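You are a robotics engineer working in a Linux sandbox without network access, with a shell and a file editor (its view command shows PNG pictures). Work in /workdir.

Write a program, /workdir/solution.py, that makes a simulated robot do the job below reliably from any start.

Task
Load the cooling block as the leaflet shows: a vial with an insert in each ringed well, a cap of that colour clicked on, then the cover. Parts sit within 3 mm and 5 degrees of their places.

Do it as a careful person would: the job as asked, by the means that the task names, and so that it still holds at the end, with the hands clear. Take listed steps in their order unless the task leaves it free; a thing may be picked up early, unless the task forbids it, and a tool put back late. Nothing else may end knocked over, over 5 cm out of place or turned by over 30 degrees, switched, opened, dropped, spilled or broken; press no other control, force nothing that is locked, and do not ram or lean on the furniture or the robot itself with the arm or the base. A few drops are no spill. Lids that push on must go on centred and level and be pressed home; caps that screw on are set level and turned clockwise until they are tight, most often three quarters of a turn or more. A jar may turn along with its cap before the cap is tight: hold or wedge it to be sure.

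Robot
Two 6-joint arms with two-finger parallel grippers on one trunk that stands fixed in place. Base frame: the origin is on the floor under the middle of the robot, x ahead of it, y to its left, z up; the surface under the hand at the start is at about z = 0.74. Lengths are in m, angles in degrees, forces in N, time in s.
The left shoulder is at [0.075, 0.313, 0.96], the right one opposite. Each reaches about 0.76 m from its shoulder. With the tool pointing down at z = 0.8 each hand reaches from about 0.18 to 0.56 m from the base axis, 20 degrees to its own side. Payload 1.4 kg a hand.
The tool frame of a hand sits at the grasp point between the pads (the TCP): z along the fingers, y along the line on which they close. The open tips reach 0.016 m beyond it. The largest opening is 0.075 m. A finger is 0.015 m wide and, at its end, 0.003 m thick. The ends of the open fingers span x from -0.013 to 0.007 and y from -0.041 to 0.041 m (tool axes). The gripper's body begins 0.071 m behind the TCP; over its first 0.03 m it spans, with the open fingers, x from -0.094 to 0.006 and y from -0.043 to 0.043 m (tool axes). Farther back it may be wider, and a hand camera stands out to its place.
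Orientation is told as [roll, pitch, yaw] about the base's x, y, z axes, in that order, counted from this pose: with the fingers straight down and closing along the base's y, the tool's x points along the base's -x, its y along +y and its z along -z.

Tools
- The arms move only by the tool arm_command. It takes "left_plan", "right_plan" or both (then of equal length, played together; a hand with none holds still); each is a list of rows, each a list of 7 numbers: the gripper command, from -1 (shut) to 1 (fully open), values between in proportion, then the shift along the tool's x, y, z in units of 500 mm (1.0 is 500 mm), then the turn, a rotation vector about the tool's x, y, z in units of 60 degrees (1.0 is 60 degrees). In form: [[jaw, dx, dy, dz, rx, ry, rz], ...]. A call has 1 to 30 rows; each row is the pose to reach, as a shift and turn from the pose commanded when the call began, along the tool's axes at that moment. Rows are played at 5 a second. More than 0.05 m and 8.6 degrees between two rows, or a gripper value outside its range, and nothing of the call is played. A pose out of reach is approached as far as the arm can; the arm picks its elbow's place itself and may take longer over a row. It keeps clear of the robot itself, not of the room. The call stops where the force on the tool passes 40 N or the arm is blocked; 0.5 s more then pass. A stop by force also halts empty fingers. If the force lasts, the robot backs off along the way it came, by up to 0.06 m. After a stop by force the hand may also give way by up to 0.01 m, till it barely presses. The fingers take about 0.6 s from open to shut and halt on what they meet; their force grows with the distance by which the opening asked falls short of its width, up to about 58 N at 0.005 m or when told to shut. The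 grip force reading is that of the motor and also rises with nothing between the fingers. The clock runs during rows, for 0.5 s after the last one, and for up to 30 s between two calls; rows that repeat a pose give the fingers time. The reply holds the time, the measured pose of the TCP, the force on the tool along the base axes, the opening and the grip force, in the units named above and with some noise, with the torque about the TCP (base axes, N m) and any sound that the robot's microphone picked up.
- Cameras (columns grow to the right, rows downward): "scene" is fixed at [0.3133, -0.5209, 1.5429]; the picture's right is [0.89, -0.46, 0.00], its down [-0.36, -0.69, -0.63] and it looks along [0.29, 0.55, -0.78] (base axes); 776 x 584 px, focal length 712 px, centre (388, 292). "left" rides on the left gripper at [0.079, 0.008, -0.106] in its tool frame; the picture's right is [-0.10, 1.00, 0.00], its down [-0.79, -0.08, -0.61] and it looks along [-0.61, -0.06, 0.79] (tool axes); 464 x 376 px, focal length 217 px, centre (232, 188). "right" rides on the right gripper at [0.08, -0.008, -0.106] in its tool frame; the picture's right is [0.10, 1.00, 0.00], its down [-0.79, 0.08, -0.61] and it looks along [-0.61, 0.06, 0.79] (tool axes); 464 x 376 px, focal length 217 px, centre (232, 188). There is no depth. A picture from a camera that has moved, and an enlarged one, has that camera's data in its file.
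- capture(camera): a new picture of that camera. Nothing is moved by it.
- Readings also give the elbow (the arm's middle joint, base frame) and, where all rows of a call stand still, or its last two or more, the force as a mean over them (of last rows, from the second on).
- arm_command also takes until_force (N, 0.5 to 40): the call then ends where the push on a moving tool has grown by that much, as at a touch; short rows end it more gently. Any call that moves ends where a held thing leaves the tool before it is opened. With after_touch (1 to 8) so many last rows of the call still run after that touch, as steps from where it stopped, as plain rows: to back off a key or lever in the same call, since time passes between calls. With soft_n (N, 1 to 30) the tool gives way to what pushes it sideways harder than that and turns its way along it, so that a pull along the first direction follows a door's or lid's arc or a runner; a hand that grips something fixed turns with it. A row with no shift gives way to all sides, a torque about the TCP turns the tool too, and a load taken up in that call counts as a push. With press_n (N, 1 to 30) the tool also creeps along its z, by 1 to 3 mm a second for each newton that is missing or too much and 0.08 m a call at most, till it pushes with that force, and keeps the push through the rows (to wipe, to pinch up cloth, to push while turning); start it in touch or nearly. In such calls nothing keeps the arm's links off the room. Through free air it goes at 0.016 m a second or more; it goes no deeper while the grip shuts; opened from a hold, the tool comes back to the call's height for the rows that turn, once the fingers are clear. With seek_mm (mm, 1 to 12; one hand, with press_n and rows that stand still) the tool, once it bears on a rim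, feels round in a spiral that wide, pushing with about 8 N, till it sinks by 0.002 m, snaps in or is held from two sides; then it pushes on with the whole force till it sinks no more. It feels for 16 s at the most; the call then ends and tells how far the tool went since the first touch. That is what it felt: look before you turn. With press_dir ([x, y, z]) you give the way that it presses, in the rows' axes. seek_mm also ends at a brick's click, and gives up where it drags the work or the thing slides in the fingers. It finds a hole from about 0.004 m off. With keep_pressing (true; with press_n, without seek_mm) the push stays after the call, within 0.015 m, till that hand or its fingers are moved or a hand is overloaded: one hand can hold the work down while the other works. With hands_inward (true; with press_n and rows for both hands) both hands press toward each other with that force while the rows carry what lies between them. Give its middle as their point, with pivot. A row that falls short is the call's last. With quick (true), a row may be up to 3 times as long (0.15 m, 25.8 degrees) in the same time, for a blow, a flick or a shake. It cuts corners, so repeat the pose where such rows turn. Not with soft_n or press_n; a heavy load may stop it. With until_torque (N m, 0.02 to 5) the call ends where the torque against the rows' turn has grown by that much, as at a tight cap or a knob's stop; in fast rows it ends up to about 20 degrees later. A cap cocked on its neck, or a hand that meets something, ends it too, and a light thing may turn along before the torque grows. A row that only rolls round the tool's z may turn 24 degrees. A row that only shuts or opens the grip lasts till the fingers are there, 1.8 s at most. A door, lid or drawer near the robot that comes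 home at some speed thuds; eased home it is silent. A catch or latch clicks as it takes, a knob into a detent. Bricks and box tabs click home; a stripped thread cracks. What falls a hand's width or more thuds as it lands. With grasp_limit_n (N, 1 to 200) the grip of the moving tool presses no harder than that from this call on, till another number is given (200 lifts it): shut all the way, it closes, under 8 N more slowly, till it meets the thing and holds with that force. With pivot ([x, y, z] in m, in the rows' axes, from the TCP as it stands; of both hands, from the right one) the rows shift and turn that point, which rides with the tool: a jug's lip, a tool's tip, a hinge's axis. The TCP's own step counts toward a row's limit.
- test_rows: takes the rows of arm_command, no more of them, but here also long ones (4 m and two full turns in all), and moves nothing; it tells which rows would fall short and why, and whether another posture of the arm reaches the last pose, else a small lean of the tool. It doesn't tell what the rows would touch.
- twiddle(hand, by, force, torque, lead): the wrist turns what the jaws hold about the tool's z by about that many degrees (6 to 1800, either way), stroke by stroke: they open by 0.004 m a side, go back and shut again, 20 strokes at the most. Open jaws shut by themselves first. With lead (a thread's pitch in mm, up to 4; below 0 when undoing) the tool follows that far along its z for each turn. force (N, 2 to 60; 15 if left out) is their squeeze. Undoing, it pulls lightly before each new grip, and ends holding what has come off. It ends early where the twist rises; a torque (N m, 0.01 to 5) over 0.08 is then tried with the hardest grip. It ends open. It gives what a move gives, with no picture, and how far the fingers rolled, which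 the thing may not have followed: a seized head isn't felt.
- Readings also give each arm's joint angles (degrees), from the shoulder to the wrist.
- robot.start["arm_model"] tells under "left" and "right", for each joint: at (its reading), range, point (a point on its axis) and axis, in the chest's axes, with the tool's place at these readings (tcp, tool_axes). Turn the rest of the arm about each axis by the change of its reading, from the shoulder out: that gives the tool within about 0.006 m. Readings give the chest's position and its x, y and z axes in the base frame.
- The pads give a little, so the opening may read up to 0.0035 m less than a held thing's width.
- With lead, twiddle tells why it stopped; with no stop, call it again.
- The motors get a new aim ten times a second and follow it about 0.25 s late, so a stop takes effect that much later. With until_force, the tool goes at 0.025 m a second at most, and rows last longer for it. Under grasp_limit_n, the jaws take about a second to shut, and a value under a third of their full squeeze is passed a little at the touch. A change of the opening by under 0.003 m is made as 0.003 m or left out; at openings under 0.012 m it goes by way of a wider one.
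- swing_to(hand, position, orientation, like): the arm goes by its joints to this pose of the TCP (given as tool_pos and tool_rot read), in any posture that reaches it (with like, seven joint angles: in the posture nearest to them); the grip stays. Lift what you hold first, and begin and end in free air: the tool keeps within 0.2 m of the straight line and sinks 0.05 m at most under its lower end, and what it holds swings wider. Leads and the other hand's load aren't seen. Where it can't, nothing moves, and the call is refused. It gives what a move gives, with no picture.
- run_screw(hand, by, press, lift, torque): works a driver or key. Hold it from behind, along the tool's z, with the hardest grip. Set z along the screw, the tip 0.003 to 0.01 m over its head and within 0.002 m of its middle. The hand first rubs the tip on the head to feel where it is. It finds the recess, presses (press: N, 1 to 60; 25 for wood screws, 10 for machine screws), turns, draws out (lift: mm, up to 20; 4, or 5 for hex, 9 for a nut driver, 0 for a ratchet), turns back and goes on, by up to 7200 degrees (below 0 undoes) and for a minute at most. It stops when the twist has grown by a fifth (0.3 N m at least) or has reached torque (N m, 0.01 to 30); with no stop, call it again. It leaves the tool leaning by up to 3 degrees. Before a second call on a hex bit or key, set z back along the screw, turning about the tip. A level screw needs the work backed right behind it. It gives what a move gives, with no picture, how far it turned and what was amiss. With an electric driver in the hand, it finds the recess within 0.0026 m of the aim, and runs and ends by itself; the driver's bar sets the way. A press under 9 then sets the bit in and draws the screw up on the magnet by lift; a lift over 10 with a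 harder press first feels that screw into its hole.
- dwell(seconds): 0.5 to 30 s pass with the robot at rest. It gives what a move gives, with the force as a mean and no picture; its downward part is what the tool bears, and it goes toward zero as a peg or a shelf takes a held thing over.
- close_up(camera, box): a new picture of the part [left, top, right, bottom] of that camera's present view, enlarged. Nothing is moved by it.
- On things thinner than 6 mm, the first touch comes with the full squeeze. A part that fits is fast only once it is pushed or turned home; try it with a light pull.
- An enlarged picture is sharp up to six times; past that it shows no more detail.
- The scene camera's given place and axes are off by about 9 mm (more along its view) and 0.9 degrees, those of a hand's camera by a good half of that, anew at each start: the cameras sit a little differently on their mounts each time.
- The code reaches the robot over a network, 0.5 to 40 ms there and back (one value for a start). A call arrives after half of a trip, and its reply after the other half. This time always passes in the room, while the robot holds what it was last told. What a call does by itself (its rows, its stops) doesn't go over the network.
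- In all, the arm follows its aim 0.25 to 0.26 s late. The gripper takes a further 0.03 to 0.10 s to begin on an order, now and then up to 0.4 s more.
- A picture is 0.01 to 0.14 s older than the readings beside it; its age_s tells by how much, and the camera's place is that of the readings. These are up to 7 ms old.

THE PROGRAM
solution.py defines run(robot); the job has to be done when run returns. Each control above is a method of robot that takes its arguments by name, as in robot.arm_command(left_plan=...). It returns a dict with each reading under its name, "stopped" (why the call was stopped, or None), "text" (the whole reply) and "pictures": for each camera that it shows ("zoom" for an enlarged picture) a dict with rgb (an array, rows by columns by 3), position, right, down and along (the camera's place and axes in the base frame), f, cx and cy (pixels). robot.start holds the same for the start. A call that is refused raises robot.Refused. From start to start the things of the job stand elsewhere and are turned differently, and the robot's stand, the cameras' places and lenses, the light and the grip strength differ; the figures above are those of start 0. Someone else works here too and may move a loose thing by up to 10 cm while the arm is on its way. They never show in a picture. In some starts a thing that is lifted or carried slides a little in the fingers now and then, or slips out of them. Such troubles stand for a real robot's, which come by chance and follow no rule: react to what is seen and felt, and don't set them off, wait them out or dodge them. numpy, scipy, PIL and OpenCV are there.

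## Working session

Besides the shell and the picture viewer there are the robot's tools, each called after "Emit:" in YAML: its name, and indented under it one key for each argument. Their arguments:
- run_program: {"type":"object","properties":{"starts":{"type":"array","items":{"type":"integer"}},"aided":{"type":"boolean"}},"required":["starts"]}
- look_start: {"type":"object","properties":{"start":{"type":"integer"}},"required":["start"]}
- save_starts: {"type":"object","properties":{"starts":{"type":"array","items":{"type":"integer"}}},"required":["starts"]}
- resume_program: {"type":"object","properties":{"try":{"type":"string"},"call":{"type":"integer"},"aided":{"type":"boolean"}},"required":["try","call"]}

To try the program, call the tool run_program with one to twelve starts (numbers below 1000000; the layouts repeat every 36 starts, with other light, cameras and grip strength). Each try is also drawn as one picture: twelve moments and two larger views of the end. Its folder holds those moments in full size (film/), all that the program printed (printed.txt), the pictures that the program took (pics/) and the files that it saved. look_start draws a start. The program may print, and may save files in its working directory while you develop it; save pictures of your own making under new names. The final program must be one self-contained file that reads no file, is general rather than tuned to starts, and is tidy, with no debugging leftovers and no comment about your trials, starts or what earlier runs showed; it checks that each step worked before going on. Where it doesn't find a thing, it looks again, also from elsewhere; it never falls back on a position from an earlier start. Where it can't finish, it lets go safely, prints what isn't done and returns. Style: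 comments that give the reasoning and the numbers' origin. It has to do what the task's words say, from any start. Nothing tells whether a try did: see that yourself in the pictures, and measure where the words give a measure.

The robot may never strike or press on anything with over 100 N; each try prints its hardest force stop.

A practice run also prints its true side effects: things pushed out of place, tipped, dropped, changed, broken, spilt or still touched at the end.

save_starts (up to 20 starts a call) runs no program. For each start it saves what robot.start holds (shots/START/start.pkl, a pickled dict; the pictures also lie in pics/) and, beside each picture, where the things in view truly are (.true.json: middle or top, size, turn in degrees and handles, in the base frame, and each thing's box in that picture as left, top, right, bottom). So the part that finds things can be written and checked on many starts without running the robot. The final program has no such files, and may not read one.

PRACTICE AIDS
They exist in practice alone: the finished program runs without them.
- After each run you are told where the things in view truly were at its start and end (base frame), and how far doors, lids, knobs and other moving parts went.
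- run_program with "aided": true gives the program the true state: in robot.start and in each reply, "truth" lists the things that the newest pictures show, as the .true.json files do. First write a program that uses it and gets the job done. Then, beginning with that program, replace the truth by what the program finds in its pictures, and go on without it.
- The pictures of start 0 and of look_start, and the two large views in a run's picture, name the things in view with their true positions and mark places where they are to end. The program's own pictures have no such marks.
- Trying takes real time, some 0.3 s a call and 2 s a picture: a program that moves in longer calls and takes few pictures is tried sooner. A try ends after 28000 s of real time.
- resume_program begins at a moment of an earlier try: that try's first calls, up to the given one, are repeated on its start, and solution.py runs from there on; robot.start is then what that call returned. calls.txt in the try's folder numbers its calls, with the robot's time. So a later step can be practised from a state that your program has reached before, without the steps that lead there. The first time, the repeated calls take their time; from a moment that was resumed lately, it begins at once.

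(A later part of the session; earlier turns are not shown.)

Emit:
run_program:
  starts: [1116,1117,1119,1120,1121,1126,1127,1135,1145,1146,1148,1151]
  aided: false

```text
start 1116: the program ran to its end; ended at 512 s after 386 calls; force stops 0; side effects: none; picture: runs/042_start1116/film.png
truly, at the start (base frame, m): amber vial middle [0.581, 0.2, 0.77], turned -91.0 degrees; vial insert middle [0.537, 0.2, 0.768], turned -91.0 degrees; amber vial middle [0.581, 0.155, 0.77], turned -91.0 degrees; vial insert middle [0.537, 0.155, 0.768], turned -91.0 degrees; amber vial middle [0.56, 0.124, 0.77], turned 93.0 degrees; vial insert middle [0.536, 0.11, 0.768], turned -91.0 degrees; clear block cover middle [0.538, -0.216, 0.781], turned 4.0 degrees; red snap cap middle [0.503, 0.091, 0.752], turned 25.0 degrees; yellow snap cap middle [0.497, 0.201, 0.752], turned -91.0 degrees; green snap cap middle [0.497, 0.156, 0.752], turned -91.0 degrees; vial cooling block middle [0.54, -0.06, 0.753], turned -90.0 degrees; cover board middle [0.482, -0.276, 0.744], turned -95.0 degrees; vial board middle [0.545, 0.155, 0.752], turned -91.0 degrees
truly, at the end (base frame, m): amber vial middle [0.51, -0.09, 0.77], turned -119.0 degrees; vial insert middle [0.51, -0.01, 0.771], turned -108.0 degrees; amber vial middle [0.55, -0.05, 0.77], turned -103.0 degrees; vial insert middle [0.51, -0.09, 0.771], turned -111.0 degrees; amber vial middle [0.51, -0.01, 0.77], turned 63.0 degrees; vial insert middle [0.55, -0.05, 0.771], turned -99.0 degrees; clear block cover middle [0.541, -0.059, 0.783], turned 90.0 degrees; red snap cap middle [0.51, -0.01, 0.79], turned 18.0 degrees; yellow snap cap middle [0.55, -0.05, 0.79], turned -108.0 degrees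; green snap cap middle [0.51, -0.09, 0.79], turned -110.0 degrees; cover board middle [0.482, -0.276, 0.744], turned -95.0 degrees; vial board middle [0.545, 0.156, 0.752], turned -91.0 degrees; yellow duster middle [0.658, 0.346, 0.757], its own corners [[0.551, 0.416, 0.741], [0.555, 0.313, 0.741], [0.747, 0.337, 0.741], [0.698, 0.455, 0.741]], 33% lying open; vial cooling block middle [0.54, -0.06, 0.753], turned -90.0 degrees
The block is loaded and covered.

start 1117: the program ran to its end; ended at 640 s after 453 calls; force stops 0; side effects: none; picture: runs/042_start1117/film.png
truly, at the start (base frame, m): amber vial middle [0.535, 0.239, 0.77], turned -91.0 degrees; vial insert middle [0.491, 0.24, 0.768], turned -91.0 degrees; amber vial middle [0.534, 0.194, 0.77], turned -91.0 degrees; vial insert middle [0.49, 0.195, 0.768], turned -91.0 degrees; amber vial middle [0.523, 0.103, 0.747], turned -10.0 degrees; vial insert middle [0.49, 0.15, 0.768], turned -91.0 degrees; clear block cover middle [0.496, -0.23, 0.783], turned -166.0 degrees; red snap cap middle [0.45, 0.151, 0.752], turned -91.0 degrees; yellow snap cap middle [0.451, 0.241, 0.752], turned -91.0 degrees; green snap cap middle [0.45, 0.196, 0.752], turned -91.0 degrees; vial cooling block middle [0.49, -0.01, 0.753], turned -90.0 degrees; cover board middle [0.498, -0.191, 0.744], turned -84.0 degrees; vial board middle [0.498, 0.195, 0.752], turned -91.0 degrees; vial set leaflet middle [0.706, -0.003, 0.873], turned -85.0 degrees; yellow duster middle [0.608, 0.396, 0.757], its own corners [[0.501, 0.466, 0.741], [0.505, 0.363, 0.741], [0.697, 0.387, 0.741], [0.648, 0.505, 0.741]], 33% lying open
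truly, at the end (base frame, m): amber vial middle [0.46, -0.04, 0.77], turned -119.0 degrees; vial insert middle [0.46, 0.04, 0.771], turned -110.0 degrees; amber vial middle [0.5, 0.0, 0.77], turned -105.0 degrees; vial insert middle [0.46, -0.04, 0.771], turned -109.0 degrees; amber vial middle [0.46, 0.04, 0.77], turned -28.0 degrees; vial insert middle [0.501, 0.0, 0.771], turned -100.0 degrees; clear block cover middle [0.49, -0.011, 0.783], turned -90.0 degrees; red snap cap middle [0.46, 0.04, 0.79], turned -97.0 degrees; yellow snap cap middle [0.5, 0.0, 0.79], turned -108.0 degrees; green snap cap middle [0.46, -0.04, 0.79], turned -111.0 degrees; vial board middle [0.499, 0.195, 0.752], turned -91.0 degrees; cover board middle [0.498, -0.191, 0.744], turned -84.0 degrees; yellow duster middle [0.608, 0.396, 0.757], its own corners [[0.501, 0.466, 0.741], [0.505, 0.363, 0.741], [0.697, 0.387, 0.741], [0.648, 0.505, 0.741]], 33% lying open; vial cooling block middle [0.49, -0.01, 0.753], turned -90.0 degrees
the cover: the right arm was stopped: stopped in row 11 (right hand): the held thing left the tool; the commanded pose is now the measured one
The block is loaded and covered.

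start 1119: the program ran to its end; ended at 585 s after 433 calls; force stops 0; side effects: none; picture: runs/042_start1119/film.png
truly, at the start (base frame, m): amber vial middle [0.546, 0.15, 0.77], turned 127.0 degrees; vial insert middle [0.482, 0.135, 0.768], turned -90.0 degrees; amber vial middle [0.526, 0.09, 0.77], turned -90.0 degrees; vial insert middle [0.482, 0.09, 0.768], turned -90.0 degrees; amber vial middle [0.547, 0.038, 0.77], turned -101.0 degrees; vial insert middle [0.482, 0.045, 0.768], turned -90.0 degrees; clear block cover middle [0.518, -0.344, 0.781], turned 125.0 degrees; red snap cap middle [0.432, 0.033, 0.752], turned 123.0 degrees; yellow snap cap middle [0.442, 0.135, 0.752], turned -90.0 degrees; green snap cap middle [0.442, 0.09, 0.752], turned -90.0 degrees; vial cooling block middle [0.49, -0.11, 0.753], turned -90.0 degrees; cover board middle [0.442, -0.326, 0.744], turned -67.0 degrees; vial board middle [0.49, 0.09, 0.752], turned -90.0 degrees
truly, at the end (base frame, m): amber vial middle [0.46, -0.141, 0.77], turned 103.0 degrees; vial insert middle [0.46, -0.06, 0.771], turned -106.0 degrees; amber vial middle [0.46, -0.06, 0.77], turned -107.0 degrees; vial insert middle [0.499, -0.1, 0.771], turned -103.0 degrees; amber vial middle [0.5, -0.1, 0.77], turned -108.0 degrees; vial insert middle [0.46, -0.141, 0.771], turned -89.0 degrees; clear block cover middle [0.491, -0.11, 0.783], turned 90.0 degrees; red snap cap middle [0.46, -0.06, 0.79], turned 126.0 degrees; yellow snap cap middle [0.5, -0.1, 0.79], turned -116.0 degrees; green snap cap middle [0.46, -0.141, 0.79], turned -104.0 degrees; cover board middle [0.442, -0.326, 0.744], turned -67.0 degrees; yellow duster middle [0.608, 0.296, 0.757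], its own corners [[0.501, 0.366, 0.741], [0.505, 0.263, 0.741], [0.697, 0.287, 0.741], [0.648, 0.405, 0.741]], 33% lying open; vial cooling block middle [0.49, -0.11, 0.753], turned -90.0 degrees; vial board middle [0.49, 0.09, 0.752], turned -90.0 degrees
the cover: the right arm was stopped: stopped in row 10 (right hand): the held thing left the tool; the commanded pose is now the measured one
the cover: it isn't where it was
The block is loaded and covered.

start 1120: the program ran to its end; ended at 617 s after 446 calls; force stops 0; side effects: none; picture: runs/042_start1120/film.png
truly, at the start (base frame, m): amber vial middle [0.526, 0.185, 0.77], turned -90.0 degrees; vial insert middle [0.482, 0.185, 0.768], turned -90.0 degrees; amber vial middle [0.526, 0.14, 0.77], turned -90.0 degrees; vial insert middle [0.482, 0.14, 0.768], turned -90.0 degrees; amber vial middle [0.535, 0.049, 0.747], turned 171.0 degrees; vial insert middle [0.482, 0.095, 0.768], turned -90.0 degrees; clear block cover middle [0.543, -0.281, 0.783], turned 160.0 degrees; red snap cap middle [0.442, 0.095, 0.752], turned -90.0 degrees; yellow snap cap middle [0.442, 0.185, 0.752], turned -90.0 degrees; green snap cap middle [0.433, 0.126, 0.752], turned -70.0 degrees; vial cooling block middle [0.49, -0.06, 0.753], turned -90.0 degrees; cover board middle [0.506, -0.244, 0.744], turned -92.0 degrees; vial board middle [0.49, 0.14, 0.752], turned -90.0 degrees
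truly, at the end (base frame, m): amber vial middle [0.46, -0.09, 0.77], turned -112.0 degrees; vial insert middle [0.46, -0.09, 0.771], turned -112.0 degrees; amber vial middle [0.5, -0.05, 0.77], turned -108.0 degrees; vial insert middle [0.46, -0.011, 0.771], turned -104.0 degrees; amber vial middle [0.46, -0.011, 0.77], turned 119.0 degrees; vial insert middle [0.5, -0.05, 0.771], turned -86.0 degrees; clear block cover middle [0.491, -0.06, 0.783], turned -90.0 degrees; red snap cap middle [0.46, -0.011, 0.79], turned -96.0 degrees; yellow snap cap middle [0.5, -0.05, 0.79], turned -108.0 degrees; green snap cap middle [0.46, -0.09, 0.79], turned -85.0 degrees; cover board middle [0.506, -0.244, 0.744], turned -92.0 degrees; vial board middle [0.49, 0.14, 0.752], turned -90.0 degrees; yellow duster middle [0.608, 0.346, 0.757], its own corners [[0.501, 0.416, 0.741], [0.505, 0.313, 0.741], [0.697, 0.337, 0.741], [0.648, 0.455, 0.741]], 33% lying open; vial cooling block middle [0.49, -0.06, 0.753], turned -90.0 degrees
The block is loaded and covered.

start 1121: the program ran to its end; ended at 530 s after 399 calls; force stops 0; side effects: none; picture: runs/042_start1121/film.png
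truly, at the start (base frame, m): amber vial middle [0.509, 0.265, 0.747], turned 4.0 degrees; vial insert middle [0.482, 0.215, 0.768], turned -84.0 degrees; amber vial middle [0.53, 0.176, 0.77], turned -84.0 degrees; vial insert middle [0.487, 0.171, 0.768], turned -84.0 degrees; amber vial middle [0.536, 0.131, 0.77], turned -84.0 degrees; vial insert middle [0.492, 0.126, 0.768], turned -84.0 degrees; clear block cover middle [0.486, -0.254, 0.783], turned 114.0 degrees; red snap cap middle [0.452, 0.122, 0.752], turned -84.0 degrees; yellow snap cap middle [0.447, 0.227, 0.752], turned -88.0 degrees; green snap cap middle [0.447, 0.166, 0.752], turned -83.0 degrees; vial board middle [0.495, 0.172, 0.752], turned -84.0 degrees; vial cooling block middle [0.49, -0.01, 0.753], turned -90.0 degrees; cover board middle [0.479, -0.184, 0.744], turned -98.0 degrees; yellow duster middle [0.608, 0.396, 0.757], its own corners [[0.501, 0.466, 0.741], [0.505, 0.363, 0.741], [0.697, 0.387, 0.741], [0.648, 0.505, 0.741]], 33% lying open
truly, at the end (base frame, m): amber vial middle [0.46, 0.039, 0.77], turned 149.0 degrees; vial insert middle [0.46, -0.04, 0.771], turned -105.0 degrees; amber vial middle [0.46, -0.04, 0.77], turned -105.0 degrees; vial insert middle [0.46, 0.039, 0.771], turned -87.0 degrees; amber vial middle [0.5, -0.001, 0.77], turned -93.0 degrees; clear block cover middle [0.491, -0.01, 0.783], turned 90.0 degrees; red snap cap middle [0.46, 0.039, 0.79], turned -88.0 degrees; yellow snap cap middle [0.5, -0.001, 0.79], turned -106.0 degrees; green snap cap middle [0.46, -0.04, 0.79], turned -102.0 degrees; cover board middle [0.479, -0.184, 0.744], turned -98.0 degrees; vial board middle [0.495, 0.171, 0.752], turned -83.0 degrees; yellow duster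 middle [0.608, 0.396, 0.757], its own corners [[0.501, 0.466, 0.741], [0.505, 0.363, 0.741], [0.697, 0.387, 0.741], [0.648, 0.505, 0.741]], 33% lying open; vial cooling block middle [0.49, -0.01, 0.753], turned -90.0 degrees
The block is loaded and covered.

start 1126: the program ran to its end; ended at 667 s after 474 calls; force stops 0; side effects: none; picture: runs/042_start1126/film.png
truly, at the start (base frame, m): amber vial middle [0.567, 0.191, 0.77], turned -93.0 degrees; vial insert middle [0.523, 0.194, 0.768], turned -93.0 degrees; amber vial middle [0.586, 0.121, 0.77], turned 164.0 degrees; vial insert middle [0.52, 0.149, 0.768], turned -93.0 degrees; amber vial middle [0.548, 0.056, 0.747], turned 4.0 degrees; vial insert middle [0.518, 0.104, 0.768], turned -93.0 degrees; clear block cover middle [0.481, -0.244, 0.783], turned -170.0 degrees; red snap cap middle [0.493, 0.12, 0.752], turned 86.0 degrees; yellow snap cap middle [0.483, 0.196, 0.752], turned -93.0 degrees; green snap cap middle [0.48, 0.151, 0.752], turned -93.0 degrees; vial cooling block middle [0.54, -0.06, 0.753], turned -90.0 degrees; cover board middle [0.543, -0.239, 0.744], turned -98.0 degrees; vial board middle [0.528, 0.149, 0.752], turned -93.0 degrees
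truly, at the end (base frame, m): amber vial middle [0.51, -0.09, 0.77], turned -113.0 degrees; amber vial middle [0.55, -0.051, 0.77], turned 151.0 degrees; vial insert middle [0.551, -0.051, 0.771], turned -110.0 degrees; amber vial middle [0.51, -0.01, 0.77], turned 0.0 degrees; vial insert middle [0.51, -0.091, 0.771], turned -103.0 degrees; clear block cover middle [0.54, -0.06, 0.783], turned -90.0 degrees; red snap cap middle [0.51, -0.01, 0.79], turned 57.0 degrees; yellow snap cap middle [0.55, -0.051, 0.79], turned -109.0 degrees; green snap cap middle [0.51, -0.09, 0.79], turned -109.0 degrees; cover board middle [0.543, -0.239, 0.744], turned -98.0 degrees; vial board middle [0.529, 0.149, 0.752], turned -93.0 degrees; yellow duster middle [0.658, 0.346, 0.757], its own corners [[0.551, 0.416, 0.741], [0.555, 0.313, 0.741], [0.747, 0.337, 0.741], [0.698, 0.455, 0.741]], 33% lying open; vial cooling block middle [0.54, -0.06, 0.753], turned -90.0 degrees
The block is loaded and covered.

start 1127: the program ran to its end; ended at 523 s after 397 calls; force stops 0; side effects: none; picture: runs/042_start1127/film.png
truly, at the start (base frame, m): amber vial middle [0.53, 0.14, 0.77], turned -87.0 degrees; vial insert middle [0.486, 0.138, 0.768], turned -87.0 degrees; amber vial middle [0.513, 0.092, 0.77], turned 92.0 degrees; vial insert middle [0.489, 0.093, 0.768], turned -87.0 degrees; amber vial middle [0.515, 0.051, 0.77], turned -90.0 degrees; vial insert middle [0.492, 0.048, 0.768], turned -87.0 degrees; clear block cover middle [0.527, -0.278, 0.782], turned -107.0 degrees; red snap cap middle [0.452, 0.046, 0.752], turned -87.0 degrees; yellow snap cap middle [0.446, 0.135, 0.752], turned -87.0 degrees; green snap cap middle [0.449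, 0.091, 0.752], turned -87.0 degrees; vial cooling block middle [0.49, -0.11, 0.753], turned -90.0 degrees; vial board middle [0.497, 0.093, 0.752], turned -87.0 degrees; cover board middle [0.479, -0.316, 0.744], turned -82.0 degrees; yellow duster middle [0.608, 0.296, 0.757], its own corners [[0.501, 0.366, 0.741], [0.505, 0.263, 0.741], [0.697, 0.287, 0.741], [0.648, 0.405, 0.741]], 33% lying open
truly, at the end (base frame, m): amber vial middle [0.5, -0.101, 0.77], turned -108.0 degrees; vial insert middle [0.46, -0.061, 0.771], turned -103.0 degrees; amber vial middle [0.46, -0.141, 0.77], turned 65.0 degrees; vial insert middle [0.46, -0.141, 0.771], turned -102.0 degrees; amber vial middle [0.46, -0.06, 0.77], turned -110.0 degrees; vial insert middle [0.5, -0.1, 0.771], turned -83.0 degrees; clear block cover middle [0.491, -0.111, 0.783], turned -90.0 degrees; red snap cap middle [0.46, -0.06, 0.79], turned -91.0 degrees; yellow snap cap middle [0.5, -0.101, 0.79], turned -107.0 degrees; green snap cap middle [0.46, -0.141, 0.79], turned -132.0 degrees; cover board middle [0.479, -0.316, 0.744], turned -82.0 degrees; yellow duster middle [0.608, 0.296, 0.757], its own corners [[0.501, 0.366, 0.741], [0.505, 0.263, 0.741], [0.697, 0.287, 0.741], [0.648, 0.405, 0.741]], 33% lying open; vial cooling block middle [0.49, -0.11, 0.753], turned -90.0 degrees; vial board middle [0.498, 0.093, 0.752], turned -87.0 degrees; vial set leaflet middle [0.74, -0.125, 0.873], turned -94.0 degrees
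the green cap: it isn't where it was
The block is loaded and covered.

start 1135: the program ran to its end; ended at 677 s after 464 calls; force stops 0; side effects: none; picture: runs/042_start1135/film.png
truly, at the start (base frame, m): amber vial middle [0.576, 0.185, 0.77], turned -90.0 degrees; vial insert middle [0.532, 0.185, 0.768], turned -90.0 degrees; amber vial middle [0.576, 0.14, 0.77], turned -90.0 degrees; vial insert middle [0.532, 0.14, 0.768], turned -90.0 degrees; amber vial middle [0.563, 0.049, 0.747], turned -8.0 degrees; vial insert middle [0.532, 0.095, 0.768], turned -90.0 degrees; clear block cover middle [0.535, -0.324, 0.781], turned -87.0 degrees; red snap cap middle [0.492, 0.095, 0.752], turned -90.0 degrees; yellow snap cap middle [0.502, 0.189, 0.752], turned 127.0 degrees; green snap cap middle [0.502, 0.155, 0.752], turned -173.0 degrees; vial cooling block middle [0.54, -0.06, 0.753], turned -90.0 degrees; cover board middle [0.482, -0.28, 0.744], turned -86.0 degrees
truly, at the end (base frame, m): amber vial middle [0.51, -0.09, 0.77], turned -111.0 degrees; amber vial middle [0.55, -0.051, 0.77], turned -104.0 degrees; amber vial middle [0.51, -0.01, 0.77], turned -61.0 degrees; vial insert middle [0.51, -0.01, 0.771], turned -99.0 degrees; clear block cover middle [0.54, -0.061, 0.783], turned -90.0 degrees; red snap cap middle [0.51, -0.01, 0.79], turned -98.0 degrees; yellow snap cap middle [0.55, -0.051, 0.79], turned 108.0 degrees; green snap cap middle [0.51, -0.09, 0.79], turned 160.0 degrees; cover board middle [0.482, -0.28, 0.744], turned -86.0 degrees; vial board middle [0.541, 0.14, 0.752], turned -90.0 degrees; yellow duster middle [0.658, 0.346, 0.757], its own corners [[0.551, 0.416, 0.741], [0.555, 0.313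, 0.741], [0.747, 0.337, 0.741], [0.698, 0.455, 0.741]], 33% lying open; vial cooling block middle [0.54, -0.06, 0.753], turned -90.0 degrees
The block is loaded and covered.

start 1145: the program ran to its end; ended at 522 s after 400 calls; force stops 0; side effects: none; picture: runs/042_start1145/film.png
truly, at the start (base frame, m): amber vial middle [0.569, 0.318, 0.77], turned -91.0 degrees; vial insert middle [0.525, 0.319, 0.768], turned -91.0 degrees; amber vial middle [0.568, 0.273, 0.77], turned -91.0 degrees; vial insert middle [0.524, 0.274, 0.768], turned -91.0 degrees; amber vial middle [0.568, 0.228, 0.77], turned -91.0 degrees; vial insert middle [0.524, 0.229, 0.768], turned -91.0 degrees; clear block cover middle [0.546, -0.075, 0.78], turned 13.0 degrees; red snap cap middle [0.484, 0.229, 0.752], turned -91.0 degrees; yellow snap cap middle [0.485, 0.319, 0.752], turned -91.0 degrees; green snap cap middle [0.482, 0.287, 0.752], turned 108.0 degrees; vial cooling block middle [0.54, 0.09, 0.753], turned -90.0 degrees; cover board middle [0.547, -0.129, 0.744], turned -85.0 degrees; vial board middle [0.532, 0.274, 0.752], turned -91.0 degrees
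truly, at the end (base frame, m): amber vial middle [0.51, 0.14, 0.77], turned -107.0 degrees; amber vial middle [0.55, 0.1, 0.77], turned -105.0 degrees; amber vial middle [0.51, 0.06, 0.77], turned -104.0 degrees; clear block cover middle [0.541, 0.09, 0.783], turned 90.0 degrees; red snap cap middle [0.51, 0.14, 0.79], turned -91.0 degrees; yellow snap cap middle [0.55, 0.1, 0.79], turned -112.0 degrees; green snap cap middle [0.51, 0.06, 0.79], turned 81.0 degrees; vial board middle [0.532, 0.274, 0.752], turned -91.0 degrees; cover board middle [0.547, -0.129, 0.744], turned -85.0 degrees; vial cooling block middle [0.54, 0.09, 0.753], turned -90.0 degrees; yellow duster middle [0.658, 0.496, 0.757], its own corners [[0.551, 0.566, 0.741], [0.555, 0.463, 0.741], [0.747, 0.487, 0.741], [0.698, 0.605, 0.741]], 33% lying open
the red cap: it isn't where it was
The block is loaded and covered.

start 1146: the program ran to its end; ended at 509 s after 382 calls; force stops 0; side effects: none; picture: runs/042_start1146/film.png
truly, at the start (base frame, m): amber vial middle [0.577, 0.333, 0.77], turned -81.0 degrees; vial insert middle [0.534, 0.326, 0.768], turned -81.0 degrees; amber vial middle [0.585, 0.289, 0.77], turned -81.0 degrees; vial insert middle [0.541, 0.282, 0.768], turned -81.0 degrees; amber vial middle [0.592, 0.244, 0.77], turned -81.0 degrees; vial insert middle [0.548, 0.237, 0.768], turned -81.0 degrees; clear block cover middle [0.574, -0.154, 0.783], turned -20.0 degrees; red snap cap middle [0.509, 0.231, 0.752], turned -81.0 degrees; yellow snap cap middle [0.494, 0.319, 0.752], turned -81.0 degrees; green snap cap middle [0.502, 0.275, 0.752], turned -81.0 degrees; vial board middle [0.549, 0.283, 0.752], turned -81.0 degrees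; vial cooling block middle [0.54, 0.09, 0.753], turned -90.0 degrees; cover board middle [0.556, -0.107, 0.744], turned -75.0 degrees
truly, at the end (base frame, m): amber vial middle [0.55, 0.1, 0.77], turned -100.0 degrees; vial insert middle [0.51, 0.14, 0.771], turned -100.0 degrees; amber vial middle [0.51, 0.06, 0.77], turned -96.0 degrees; vial insert middle [0.55, 0.1, 0.771], turned -95.0 degrees; amber vial middle [0.51, 0.14, 0.77], turned -90.0 degrees; vial insert middle [0.511, 0.06, 0.771], turned -96.0 degrees; clear block cover middle [0.54, 0.089, 0.783], turned 90.0 degrees; red snap cap middle [0.51, 0.14, 0.79], turned -92.0 degrees; yellow snap cap middle [0.55, 0.1, 0.79], turned -99.0 degrees; green snap cap middle [0.51, 0.06, 0.79], turned -100.0 degrees; vial board middle [0.549, 0.283, 0.752], turned -80.0 degrees; vial cooling block middle [0.54, 0.09, 0.753], turned -90.0 degrees; cover board middle [0.556, -0.107, 0.744], turned -75.0 degrees; yellow duster middle [0.658, 0.496, 0.757], its own corners [[0.551, 0.566, 0.741], [0.555, 0.463, 0.741], [0.747, 0.487, 0.741], [0.698, 0.605, 0.741]], 33% lying open; vial set leaflet middle [0.771, 0.162, 0.873], turned -88.0 degrees
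The block is loaded and covered.

start 1148: the program ran to its end; ended at 681 s after 470 calls; force stops 0; side effects: none; picture: runs/042_start1148/film.png
truly, at the start (base frame, m): amber vial middle [0.523, 0.236, 0.77], turned -91.0 degrees; vial insert middle [0.479, 0.237, 0.768], turned -91.0 degrees; amber vial middle [0.522, 0.191, 0.77], turned -91.0 degrees; vial insert middle [0.478, 0.192, 0.768], turned -91.0 degrees; amber vial middle [0.51, 0.1, 0.747], turned 9.0 degrees; vial insert middle [0.477, 0.147, 0.768], turned -91.0 degrees; clear block cover middle [0.501, -0.263, 0.782], turned 73.0 degrees; red snap cap middle [0.437, 0.148, 0.752], turned -91.0 degrees; yellow snap cap middle [0.439, 0.238, 0.752], turned -91.0 degrees; green snap cap middle [0.438, 0.193, 0.752], turned -91.0 degrees; vial board middle [0.486, 0.192, 0.752], turned -91.0 degrees; vial cooling block middle [0.49, -0.01, 0.753], turned -90.0 degrees; cover board middle [0.48, -0.228, 0.744], turned -101.0 degrees; yellow duster middle [0.608, 0.396, 0.757], its own corners [[0.501, 0.466, 0.741], [0.505, 0.363, 0.741], [0.697, 0.387, 0.741], [0.648, 0.505, 0.741]], 33% lying open
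truly, at the end (base frame, m): amber vial middle [0.5, 0.0, 0.77], turned -108.0 degrees; vial insert middle [0.46, 0.04, 0.771], turned -107.0 degrees; amber vial middle [0.46, -0.04, 0.77], turned -108.0 degrees; vial insert middle [0.461, -0.04, 0.771], turned -105.0 degrees; amber vial middle [0.461, 0.04, 0.77], turned -50.0 degrees; vial insert middle [0.5, 0.0, 0.771], turned -107.0 degrees; clear block cover middle [0.49, -0.009, 0.783], turned 90.0 degrees; red snap cap middle [0.461, 0.04, 0.79], turned -96.0 degrees; yellow snap cap middle [0.5, 0.0, 0.79], turned -108.0 degrees; green snap cap middle [0.46, -0.04, 0.79], turned -111.0 degrees; cover board middle [0.48, -0.228, 0.744], turned -101.0 degrees; vial board middle [0.486, 0.192, 0.752], turned -91.0 degrees; yellow duster middle [0.608, 0.396, 0.757], its own corners [[0.501, 0.466, 0.741], [0.505, 0.363, 0.741], [0.697, 0.387, 0.741], [0.648, 0.505, 0.741]], 33% lying open; vial cooling block middle [0.49, -0.01, 0.753], turned -90.0 degrees
The block is loaded and covered.

start 1151: the program ran to its end; ended at 525 s after 386 calls; force stops 0; side effects: none; picture: runs/042_start1151/film.png
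truly, at the start (base frame, m): amber vial middle [0.437, 0.212, 0.77], turned -52.0 degrees; vial insert middle [0.483, 0.226, 0.768], turned -86.0 degrees; amber vial middle [0.53, 0.184, 0.77], turned -86.0 degrees; vial insert middle [0.486, 0.181, 0.768], turned -86.0 degrees; amber vial middle [0.533, 0.139, 0.77], turned -86.0 degrees; vial insert middle [0.489, 0.136, 0.768], turned -86.0 degrees; clear block cover middle [0.482, -0.28, 0.783], turned 82.0 degrees; red snap cap middle [0.449, 0.133, 0.752], turned -86.0 degrees; yellow snap cap middle [0.438, 0.255, 0.748], turned -177.0 degrees; green snap cap middle [0.446, 0.178, 0.752], turned -86.0 degrees; vial cooling block middle [0.49, -0.01, 0.753], turned -90.0 degrees; cover board middle [0.481, -0.229, 0.744], turned -120.0 degrees; vial board middle [0.494, 0.181, 0.752], turned -86.0 degrees; vial set leaflet middle [0.739, -0.115, 0.873], turned -78.0 degrees
truly, at the end (base frame, m): amber vial middle [0.5, 0.0, 0.77], turned -69.0 degrees; amber vial middle [0.46, -0.04, 0.77], turned -108.0 degrees; vial insert middle [0.46, -0.04, 0.771], turned -105.0 degrees; amber vial middle [0.46, 0.04, 0.77], turned -96.0 degrees; vial insert middle [0.501, 0.0, 0.771], turned -94.0 degrees; clear block cover middle [0.491, -0.01, 0.783], turned 90.0 degrees; red snap cap middle [0.46, 0.04, 0.79], turned -93.0 degrees; yellow snap cap middle [0.5, 0.0, 0.79], turned 4.0 degrees; green snap cap middle [0.46, -0.04, 0.79], turned -108.0 degrees; cover board middle [0.481, -0.229, 0.744], turned -120.0 degrees; vial board middle [0.494, 0.181, 0.752], turned -86.0 degrees; yellow duster middle [0.608, 0.396, 0.757], its own corners [[0.501, 0.466, 0.741], [0.504, 0.364, 0.741], [0.697, 0.387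, 0.741], [0.648, 0.505, 0.741]], 33% lying open; vial cooling block middle [0.49, -0.01, 0.753], turned -90.0 degrees; vial set leaflet middle [0.739, -0.115, 0.873], turned -78.0 degrees
The block is loaded and covered.
```

View /workdir/runs/042_start1145/film.png

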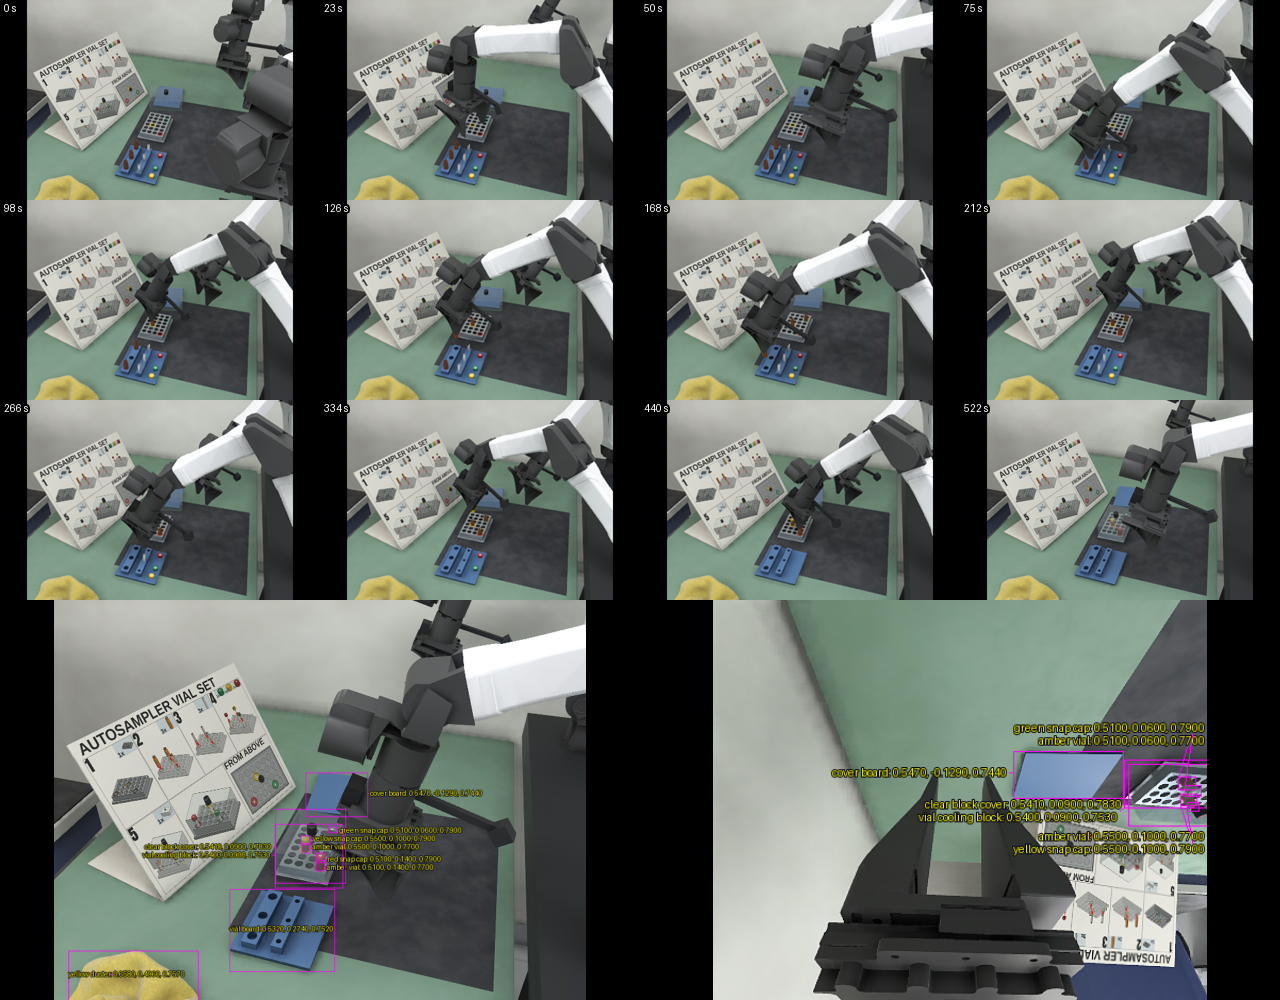

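```bash
cd /workdir && cp solution.py solution_safe3.py && ls runs/042_start1119 runs/042_start1119/film && grep -n "left the tool" runs/042_start1119/calls.txt runs/042_start1117/calls.txt | cut -c1-300; ls runs/042_start1119/pics | tail -30; cat t58.py
```

```text
runs/042_start1119:
calls.txt
film
film.png
pics
printed.txt
solution.py

runs/042_start1119/film:
00_0s.png
01_22s.png
02_44s.png
03_85s.png
04_111s.png
05_143s.png
06_180s.png
07_224s.png
08_278s.png
09_386s.png
10_479s.png
11_585s.png
439_zoom.json
439_zoom.png
442_zoom.json
442_zoom.png
446_zoom.json
446_zoom.png
449_zoom.json
449_zoom.png
451_zoom.json
451_zoom.png
460_zoom.json
460_zoom.png
461_zoom.json
461_zoom.png
463_zoom.json
463_zoom.png
464_zoom.json
464_zoom.png
467_zoom.json
467_zoom.png
468_zoom.json
468_zoom.png
473_zoom.json
473_zoom.png
474_zoom.json
474_zoom.png
475_zoom.json
475_zoom.png
476_zoom.json
476_zoom.png
"""pictures of a self-contained run by call number: COLS RUN from to [step]"""
import sys,glob,cv2,numpy as np
c,d,a,b=int(sys.argv[1]),sys.argv[2],int(sys.argv[3]),int(sys.argv[4]); st=int(sys.argv[5]) if len(sys.argv)>5 else 1
fs=sorted((int(f.split('/')[-1].split('_')[0])-1,f) for f in glob.glob(d+'/pics/*zoom.png')); fs=[(n,f) for n,f in fs if a<=n<=b][::st]
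ims=[cv2.putText(cv2.resize(cv2.imread(f),None,fx=.65,fy=.65,interpolation=cv2.INTER_AREA),str(n),(4,20),0,.7,(255,0,255),2) for n,f in fs]
ims+=[0*ims[0]]*(-len(ims)%c); cv2.imwrite('v/m.png',np.vstack([np.hstack(ims[i:i+c]) for i in range(0,len(ims),c)])); print(len(fs))
```

```bash
cd /workdir && head -c 600 runs/042_start1119/calls.txt; echo; tail -75 runs/042_start1119/calls.txt | cut -c1-150
```

```text
1 1.2 s swing_to
2 2.7 s dwell
3 4.1 s swing_to
4 5.6 s dwell
5 5.6 s close_up
6 5.7 s close_up
7 6.7 s swing_to
8 8.2 s dwell
9 8.3 s close_up
10 9.2 s swing_to
11 10.7 s dwell
12 10.7 s close_up
13 10.9 s close_up
14 12.0 s swing_to
15 13.5 s dwell
16 13.6 s close_up
17 15.1 s swing_to
18 16.6 s dwell
19 16.6 s close_up
20 18.1 s arm_command
21 19.1 s swing_to
22 20.6 s dwell
23 20.7 s close_up
24 21.9 s swing_to
25 23.4 s dwell
26 23.5 s close_up
27 24.9 s swing_to
28 26.5 s dwell
29 27.4 s swing_to
30 28.9 s dwell
31 29.0 s close_up
32 29.1 s close_up
33 30.1 s swing_to
34 31.6 s dwell
35 
359 481.9 s arm_command
360 483.2 s arm_command
361 485.6 s arm_command
362 487.3 s arm_command
363 488.7 s swing_to
364 490.2 s dwell
365 491.8 s arm_command
366 491.8 s close_up
367 492.0 s close_up
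368 492.8 s swing_to
369 494.3 s dwell
370 497.6 s arm_command
371 499.1 s dwell
372 499.2 s close_up
373 499.2 s close_up
374 500.6 s swing_to
375 502.1 s dwell
376 502.1 s close_up
377 503.0 s swing_to
378 504.5 s dwell
379 504.6 s close_up
380 505.6 s swing_to
381 507.1 s dwell
382 507.1 s close_up
383 515.1 s arm_command
384 516.7 s dwell
385 516.7 s close_up
386 519.8 s arm_command
387 519.8 s close_up
388 523.2 s arm_command
389 524.7 s dwell
390 524.8 s close_up
391 524.8 s close_up
392 526.1 s swing_to
393 527.6 s dwell
394 527.6 s close_up
395 528.5 s swing_to
396 530.1 s dwell
397 530.1 s close_up
398 531.1 s swing_to
399 532.7 s dwell
400 532.7 s close_up
401 539.8 s arm_command
402 541.4 s dwell
403 541.4 s close_up
404 543.9 s arm_command
405 543.9 s close_up
406 546.5 s arm_command
407 548.6 s arm_command
408 551.4 s arm_command
409 554.1 s arm_command
410 555.4 s arm_command
411 558.8 s arm_command
412 560.3 s dwell
413 560.3 s close_up
414 560.4 s close_up
415 564.3 s arm_command
416 564.3 s close_up
417 564.4 s close_up
418 567.5 s arm_command
419 570.3 s arm_command
420 570.3 s close_up
421 570.4 s close_up
422 574.1 s arm_command
423 575.2 s arm_command
424 576.5 s arm_command
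425 578.9 s arm_command
426 578.9 s close_up
427 579.0 s close_up
428 579.1 s close_up
429 579.1 s close_up
430 580.2 s swing_to
431 581.8 s dwell
432 583.1 s swing_to
433 584.6 s dwell
```

```bash
cd /workdir && sed -n 1,420p solution.py
```

```text
"""Loads the cooling block: a vial with an insert in each ringed well, the caps clicked on, then the cover.

The parts have well under a millimetre of play, while the arms' readings miss the truth by up to two
centimetres. So everything is measured in the hands' pictures, against things of known shape:

1. The block's grid of wells tells where a camera truly is. Each arm looks at it from several stances,
   and a model of its errors is fitted to these sightings.
2. The loose parts are found by colour and outline, and are found again from close by before each grasp.
   A part that lies badly for its place is first stood up, or turned, on the free mat.
3. While one hand puts a part in, the other watches from the side. The part and its place are fitted in
   both pictures, and the hand is corrected till the part shows inside the rim.
4. Each step ends with a look at the result. After a mishap the part is searched for and taken again.

Lengths are in metres and angles in radians; poses are 4 x 4 matrices in the base frame. A fit's share is
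the part of a shape's visible outline that lies on edges in the picture: about 0.9 for the thing itself,
and up to about 0.5 by chance.
"""
import copy
import itertools

import cv2
import numpy as np
from scipy import ndimage
from scipy.spatial.transform import Rotation

MM = 0.001
DEG = np.pi / 180
UP = np.array([0.0, 0.0, 1.0])


class Trouble(Exception):
    """A step did not work; the text says which."""


# ---------------------------------------------------------------- geometry

def unit(v):
    return v / np.linalg.norm(v, axis=-1, keepdims=True)


def norm(v):
    return float(np.linalg.norm(v))


def turn(rotvec):
    return cv2.Rodrigues(np.asarray(rotvec, float))[0]


def rotvec(R):
    return Rotation.from_matrix(R).as_rotvec()


def pose(R, p):
    T = np.eye(4)
    T[:3, :3], T[:3, 3] = R, p
    return T


def inverse(T):
    return pose(T[:3, :3].T, -T[:3, :3].T @ T[:3, 3])


def apply(T, points):
    return points @ T[:3, :3].T + T[:3, 3]


def shifted(T, shift):
    return pose(T[:3, :3], T[:3, 3] + shift)


def nudged(T, x, about=None):
    """T shifted by x[:3] and turned by x[3:6] about a point, all in base axes."""
    about = T[:3, 3] if about is None else about
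    R = turn(x[3:6])
    return pose(R @ T[:3, :3], about + R @ (T[:3, 3] - about) + x[:3])


def difference(A, B):
    """The shift and turn that take pose B to pose A."""
    return np.r_[A[:3, 3] - B[:3, 3], rotvec(A[:3, :3] @ B[:3, :3].T)]


def between(A, B, step, angle=7 * DEG):
    """Poses on the straight way from A to B, at most this step and angle apart."""
    change = difference(B, A)
    count = max(1, int(np.ceil(max(norm(change[:3]) / step, norm(change[3:]) / angle))))
    return [nudged(A, change * k / count) for k in range(1, count + 1)]


def turn_between(a, b):
    """The shortest turn that takes the direction a to b, as a rotation vector."""
    axis = np.cross(a, b)
    return axis / max(norm(axis), 1e-12) * np.arctan2(norm(axis), a @ b)


def heading(angle):
    return np.array([np.cos(angle), np.sin(angle), 0.0])


def bearing(v):
    return float(np.arctan2(v[1], v[0]))


def wrap(angle, period=2 * np.pi):
    return (angle + period / 2) % period - period / 2


def flat(v):
    return v * np.array([1.0, 1.0, 0.0])


def nearest_rotation(M):
    u, _, v = np.linalg.svd(M)
    return u @ v


FINGERS_DOWN = np.diag([-1.0, 1.0, -1.0])


def leaning(azimuth, lean):
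    """Tool axes with the jaws closing level and the fingers leaning out towards azimuth."""
    return turn(UP * azimuth) @ turn([0.0, -lean, 0.0]) @ FINGERS_DOWN


def basis(axis, side):
    """Axes with z along axis and y as near to side as can be."""
    side = unit(side - (side @ axis) * axis)
    return np.c_[np.cross(side, axis), side, axis]


def robust_fit(residuals, x, sigma, scale, centre=0.0, rounds=5):
    """Gauss-Newton with a Cauchy loss, and a prior of width sigma round centre."""
    x, sigma = np.array(x, float), np.asarray(sigma, float)
    for _ in range(rounds):
        r = residuals(x)
        J = np.stack([(residuals(x + 1e-4 * s * e) - r) / 1e-4
                      for s, e in zip(sigma, np.eye(len(x)))], axis=1)
        w = 1 / (scale ** 2 + r ** 2)
        step = np.linalg.solve((J.T * w) @ J + np.eye(len(x)), -(J.T * w) @ r - (x - centre) / sigma)
        x += step * sigma
        if np.abs(J @ step).max(initial=0) < 0.02 * np.min(scale):
            break
    return x


# ---------------------------------------------------------------- pictures

# Lens blur mixes light, not display values: edges lie true only after the gamma is undone.
LINEAR = ((np.arange(256) / 255) ** 2.2).astype(np.float32)


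def display(light):
    return 255 * np.maximum(light, 0) ** (1 / 2.2)


def camera_pose(picture):
    axes = np.c_[picture["right"], picture["down"], picture["along"]]
    return pose(nearest_rotation(axes), picture["position"])


def sample(image, uv):
    """The image at these pixel places (any shape); zero outside it."""
    at = uv.reshape(len(uv), -1, 2).astype(np.float32)
    values = cv2.remap(image, at, None, cv2.INTER_LINEAR)
    return values.reshape(uv.shape[:-1] + image.shape[2:])


class View:
    """A picture, freed of its colour cast, with the best known pose of its camera."""

    def __init__(self, picture, camera, cast=1.0):
        self.rgb = np.ascontiguousarray(np.clip(np.round(picture["rgb"] / cast), 0, 255), dtype=np.uint8)
        self.light = cv2.GaussianBlur(LINEAR[self.rgb], (0, 0), 0.7)
        self.f = picture["f"]
        self.centre = np.array([picture["cx"], picture["cy"]]) - 0.5
        self.size = np.array(self.rgb.shape[1::-1])
        self.camera = camera
        self.hidden = np.zeros(self.rgb.shape[:2], np.uint8)  # where something nearer is in the way
        self.by_block = None  # the camera's pose as the block shows it, if that has been found

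    @property
    def eye(self):
        return self.camera[:3, 3]

    def project(self, points, camera=None):
        camera = self.camera if camera is None else camera
        p = (points - camera[:3, 3]) @ camera[:3, :3]
        return p[..., :2] / np.maximum(p[..., 2:], 1e-3) * self.f + self.centre

    def pixels_per_metre(self, point):
        return self.f / max((point - self.eye) @ self.camera[:3, 2], 0.02)

    def shows(self, uv, margin=1):
        inside = ((uv > margin) & (uv < self.size - 1 - margin)).all(-1)
        at = np.clip(np.round(uv), 0, self.size - 1).astype(int)
        return inside & (self.hidden[at[..., 1], at[..., 0]] == 0)

    def shadow(self, points, margin=0.0):
        """The mask of what a convex body, given by its corners, covers in this picture."""
        mask = np.zeros_like(self.hidden)
        ahead = points[(points - self.eye) @ self.camera[:3, 2] > 0.01]
        if len(ahead) > 2:
            hull = cv2.convexHull(np.clip(self.project(ahead), -5000, 5000).astype(np.int32))
            cv2.fillConvexPoly(mask, hull, 1)
            width = round(2 * margin * self.pixels_per_metre(ahead.mean(0)))
            cv2.polylines(mask, [hull], True, 1, max(width, 1))
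        return mask

    def hide(self, points, margin=0.0):
        self.hidden = self.hidden | self.shadow(points, margin)

    def from_above(self, middle, half, step):
        """The picture redrawn on the level plane through middle, and each new pixel's place."""
        g = np.arange(-half, half, step)
        places = middle + np.stack(np.meshgrid(g, g, [0.0]), -1)[:, :, 0]
        return sample(self.rgb, self.project(places)), places

    def normals(self, points, tangents, outward):
        """Pixel places of points on an outline, and the outline's outward normals there."""
        uv = self.project(points)
        along = unit(self.project(points + 1e-4 * tangents) - uv + 1e-12)
        normals = along[:, ::-1] * [1, -1]
        side = ((self.project(points + 1e-4 * outward) - uv) * normals).sum(1, keepdims=True)
        return uv, np.where(side < 0, -normals, normals)

    def slopes(self, uv, normals, reach, sigma=1.0):
        """Colour, and its change per pixel, along each normal in half-pixel steps."""
        steps = np.arange(-np.ceil(reach) - 3, np.ceil(reach) + 3.1, 0.5)
        lines = uv[:, None] + steps[:, None] * normals[:, None]
        beside = (normals[:, ::-1] * [1.2, -1.2])[:, None]
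        colour = sum(sample(self.light, lines + k * beside) for k in (-1, 0, 1)) / 3
        slope = 2 * ndimage.gaussian_filter1d(colour, 2 * sigma, axis=1, order=1)
        seen = ndimage.minimum_filter1d(self.shows(lines), 9, axis=1)
        return steps, colour, slope * seen[..., None]


def best_peak(steps, strength, weight):
    """Place, index and height of the best local peak in each row of strength."""
    left, middle, right = strength[:, :-2], strength[:, 1:-1], strength[:, 2:]
    peaks = (middle >= left) & (middle > right) & (left != 0) & (right != 0)
    score = np.where(peaks, middle, 0) * weight[..., 1:-1]
    rows, k = np.arange(len(strength)), score.argmax(1)
    a, b, c = left[rows, k], middle[rows, k], right[rows, k]
    fine = 0.25 * (a - c) / np.minimum(a - 2 * b + c, -1e-9)
    return steps[k + 1] + np.clip(fine, -0.5, 0.5), k + 1, score[rows, k]


# Hue ranges in degrees, wide enough for a colour cast; the table's green is paler than a cap's.
HUES = {"red": (338, 372), "amber": (6, 36), "rose": (315, 366), "yellow": (38, 68),
        "green": (105, 170), "blue": (196, 232)}
CAP_COLOURS = ("red", "yellow", "green")


def coloured(rgb, name, saturation=0.4):
    hsv = cv2.cvtColor(rgb.reshape(1, -1, 3).astype(np.float32), cv2.COLOR_RGB2HSV)[0]
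    low, high = HUES[name]
    hit = ((hsv[:, 0] - low) % 360 <= high - low) & (hsv[:, 1] > saturation) & (hsv[:, 2] > 22)
    return hit.reshape(rgb.shape[:-1])


def circle(count):
    a = np.arange(count) * 2 * np.pi / count
    return np.c_[np.cos(a), np.sin(a), np.zeros(count)]


# ---------------------------------------------------------------- the cooling block

# Sizes as measured on the parts. The block's frame has its origin in the middle of the
# top face and x along the rows of six wells.
TABLE_Z = 0.740
BLOCK_TOP_Z = TABLE_Z + 26 * MM
WELL_PITCH, WELL_RADIUS, RING_RADIUS = 20 * MM, 7.7 * MM, 9.3 * MM
WELLS = np.array([[i - 2.5, j - 1.5, 0.0] for j in range(4) for i in range(6)]) * WELL_PITCH


def well_spots(view, middle, half):
    """Places on the block's top plane of round dark spots as large as a well."""
    step = 0.7 * MM
    image, places = view.from_above(middle, half, step)
    grey = cv2.GaussianBlur(image.max(2), (0, 0), 1)
    around = cv2.morphologyEx(grey, cv2.MORPH_CLOSE, np.ones((29, 29), np.uint8))
    dark = ((grey < 0.75 * around) & (around > 70)).astype(np.uint8)
    spots = []
    for contour in cv2.findContours(dark, cv2.RETR_LIST, cv2.CHAIN_APPROX_NONE)[0]:
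        area = cv2.contourArea(contour)
        if 0.45 < area * step ** 2 / (np.pi * WELL_RADIUS ** 2) < 1.6:
            (u, v), (a, b), _ = cv2.fitEllipse(contour)
            if abs(area / (np.pi * a * b / 4) - 1) < 0.05 and min(a, b) > 0.6 * max(a, b):
                spots.append(places[0, 0] + np.array([u, v, 0]) * step)
    return np.array(spots).reshape(-1, 3)


def lattice(spots):
    """The largest set of spots that lies on a square grid, and their whole-number places."""
    best = np.zeros((0, 3)), np.zeros((0, 2))
    for seed in spots if len(spots) > 3 else []:
        offsets = (spots - seed)[:, :2]
        near = offsets[np.abs(np.linalg.norm(offsets, axis=1) / WELL_PITCH - 1) < 0.25]
        pairs = [(a, b) for a in near for b in near if a[0] * b[1] - a[1] * b[0] > 0.9 * norm(a) * norm(b)]
        if not pairs:
            continue
        rows = np.c_[offsets, np.ones(len(spots))]
        grid = offsets @ np.linalg.inv(np.array(pairs[0]))
        for span in (1.5, 2.5, 5.5, 5.5):
            cells = np.round(grid)
            good = (np.abs(grid - cells).max(1) < 0.22) & (np.abs(cells).max(1) < span)
            grid = rows @ np.linalg.lstsq(rows[good], cells[good], rcond=None)[0]
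        if good.sum() > len(best[0]):
            best = spots[good], cells[good]
    return best


def camera_from_spots(view, spots, wells, block):
    """The camera's pose that puts these wells where the spots are seen."""
    uv, points = view.project(spots), apply(block, wells)
    x = robust_fit(lambda x: (view.project(points, nudged(view.camera, x, block[:3, 3])) - uv).ravel(),
                   np.zeros(6), [0.2, 0.2, 0.03, 0.1, 0.1, 0.5], 1.0, rounds=20)
    return nudged(view.camera, x, block[:3, 3])


def find_block(view, middle, half):
    """A first guess at the block's pose from a view that shows nearly all its wells."""
    spots, cells = lattice(well_spots(view, middle, half))
    if len(spots) < 14 or sorted(np.ptp(cells, axis=0)) != [3, 5]:
        return None
    if np.ptp(cells[:, 0]) == 3:
        cells = cells[:, ::-1] * [1, -1]
    cells = cells - (cells.max(0) + cells.min(0)) / 2
    fit = np.linalg.lstsq(np.c_[cells, np.ones(len(cells))], spots, rcond=None)[0]
    return pose(turn(UP * bearing(fit[0])), fit[2]), spots, np.c_[cells * WELL_PITCH, np.zeros(len(cells))]


def colour_cast(view, block):
    """How far each colour channel is from neutral on the bare grey between the wells."""
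    uv = view.project(apply(block, WELLS.reshape(4, 6, 3)[1:, 1:].reshape(-1, 3) - [WELL_PITCH / 2, WELL_PITCH / 2, 0]))
    rgb = sample(view.rgb, uv)[view.shows(uv)].astype(float)
    rgb = rgb[(rgb.max(1) < 250) & (rgb.min(1) > 60)]
    return np.median(rgb / rgb.mean(1, keepdims=True), axis=0) if len(rgb) > 4 else np.ones(3)


def ring_colours(view, block):
    """For each colour, the well that it rings."""
    rings = apply(block, WELLS[:, None] + RING_RADIUS * circle(24))
    rgb = sample(view.rgb, view.project(rings))
    shares = {name: coloured(rgb, name, 0.22).mean(1) for name in CAP_COLOURS}
    return {name: int(share.argmax()) for name, share in shares.items() if share.max() > 0.45}


def rings_agree(view, block, rings):
    """Whether the rings show where they should, if any is in sight: the rims alone would fit as well one well off."""
    in_sight = 0
    for colour, well in rings.items():
        uv = view.project(apply(block, WELLS[well] + RING_RADIUS * circle(36)))
        if coloured(sample(view.rgb, uv), colour, 0.2).sum() > 6:  # a neighbour's ring would give three points
            return True
        in_sight += view.shows(uv).sum()
    return in_sight < 18


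def rim_edges(view, centres, reach):
    """Points round wells at these centres, their normals, the picture's nearest edges, and which are rims."""
    outward = np.tile(circle(24), (len(centres), 1))
    points = np.repeat(centres, 24, axis=0) + WELL_RADIUS * outward
    uv, normals = view.normals(points, np.cross(UP, outward), outward)
    steps, colour, slope = view.slopes(uv, normals, reach)
    offset, k, height = best_peak(steps, slope.mean(2), np.exp(-0.5 * (steps / reach) ** 2))
    outside, inside = (colour.mean(2)[np.arange(len(k)), np.clip(k + d, 0, len(steps) - 1)] for d in (5, -5))
    return points, normals, uv + offset[:, None] * normals, (height > 0.008) & (outside > 1.5 * inside)


def fits_better_a_well_off(view, block, skip):
    """The rims repeat, so a fit can lock on the wrong ones; then wells show beyond one edge of the block."""
    grid = np.array([[i - 3.5, j - 2.5, 0.0] for j in range(6) for i in range(8)]) * WELL_PITCH
    points, _, edges, rim = rim_edges(view, apply(block, grid), 2)
    uv = view.project(points)
    evidence = (2 * (rim & (np.linalg.norm(edges - uv, axis=1) < 1)) - view.shows(uv, 4)).reshape(6, 8, -1).sum(2)
    for well in skip:
        evidence[1 + well // 6, 1 + well % 6] = 0
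    totals = np.array([[evidence[j:j + 4, i:i + 6].sum() for i in range(3)] for j in range(3)])
    return totals.max() > totals[1, 1] + 24


def register(view, block, skip=(), slack=4 * MM):
    """The camera's true pose, fitted to the rims of the plain wells; None if they aren't there."""
    view, first, about = copy.copy(view), view.camera, block[:3, 3]
    centres = apply(block, np.delete(WELLS, list(skip), axis=0))
    x = np.zeros(7)
    for reach in (max(slack * view.pixels_per_metre(about), 3), 5, 2.5, 2):
        points, normals, edges, rim = rim_edges(view, centres, reach)
        if rim.sum() < 60:
            return None

        def residuals(x):  # the last unknown is the glare that seems to narrow all wells alike
            return ((view.project(points[rim], nudged(first, x, about)) - edges[rim]) * normals[rim]).sum(1) - x[6]

        x = robust_fit(residuals, x, [0.005] * 3 + [0.01] * 3 + [0.2], max(reach / 6, 0.35), rounds=8)
        view.camera = nudged(first, x, about)
    agree = (np.abs(residuals(x)) < 0.7).sum()
    if agree < max(70, 0.5 * view.shows(view.project(points), 4).sum()) or fits_better_a_well_off(view, block, skip):
        return None
    return view.camera

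# ---------------------------------------------------------------- fitting outlines

def motions(axes, shifts, turns):
    """Columns of likely motions: shifts along and turns about the given axes; zero means none."""
    M = np.zeros((6, 6))
    M[:3, :3], M[3:, 3:] = axes * shifts, axes * turns
    return M[:, np.abs(M).sum(0) > 0]


class Fit:
    """A fitted pose, with the number of outline points in each view that lie on an edge, and that could."""

    def __init__(self, T, agree, visible):
        self.T, self.agree, self.visible = T, np.array(agree), np.array(visible)
        self.shares = self.agree / np.maximum(self.visible, 12)
        self.share = self.agree.sum() / max(self.visible.sum(), 12)
        self.evidence = (2 * self.agree - self.visible).sum()
```

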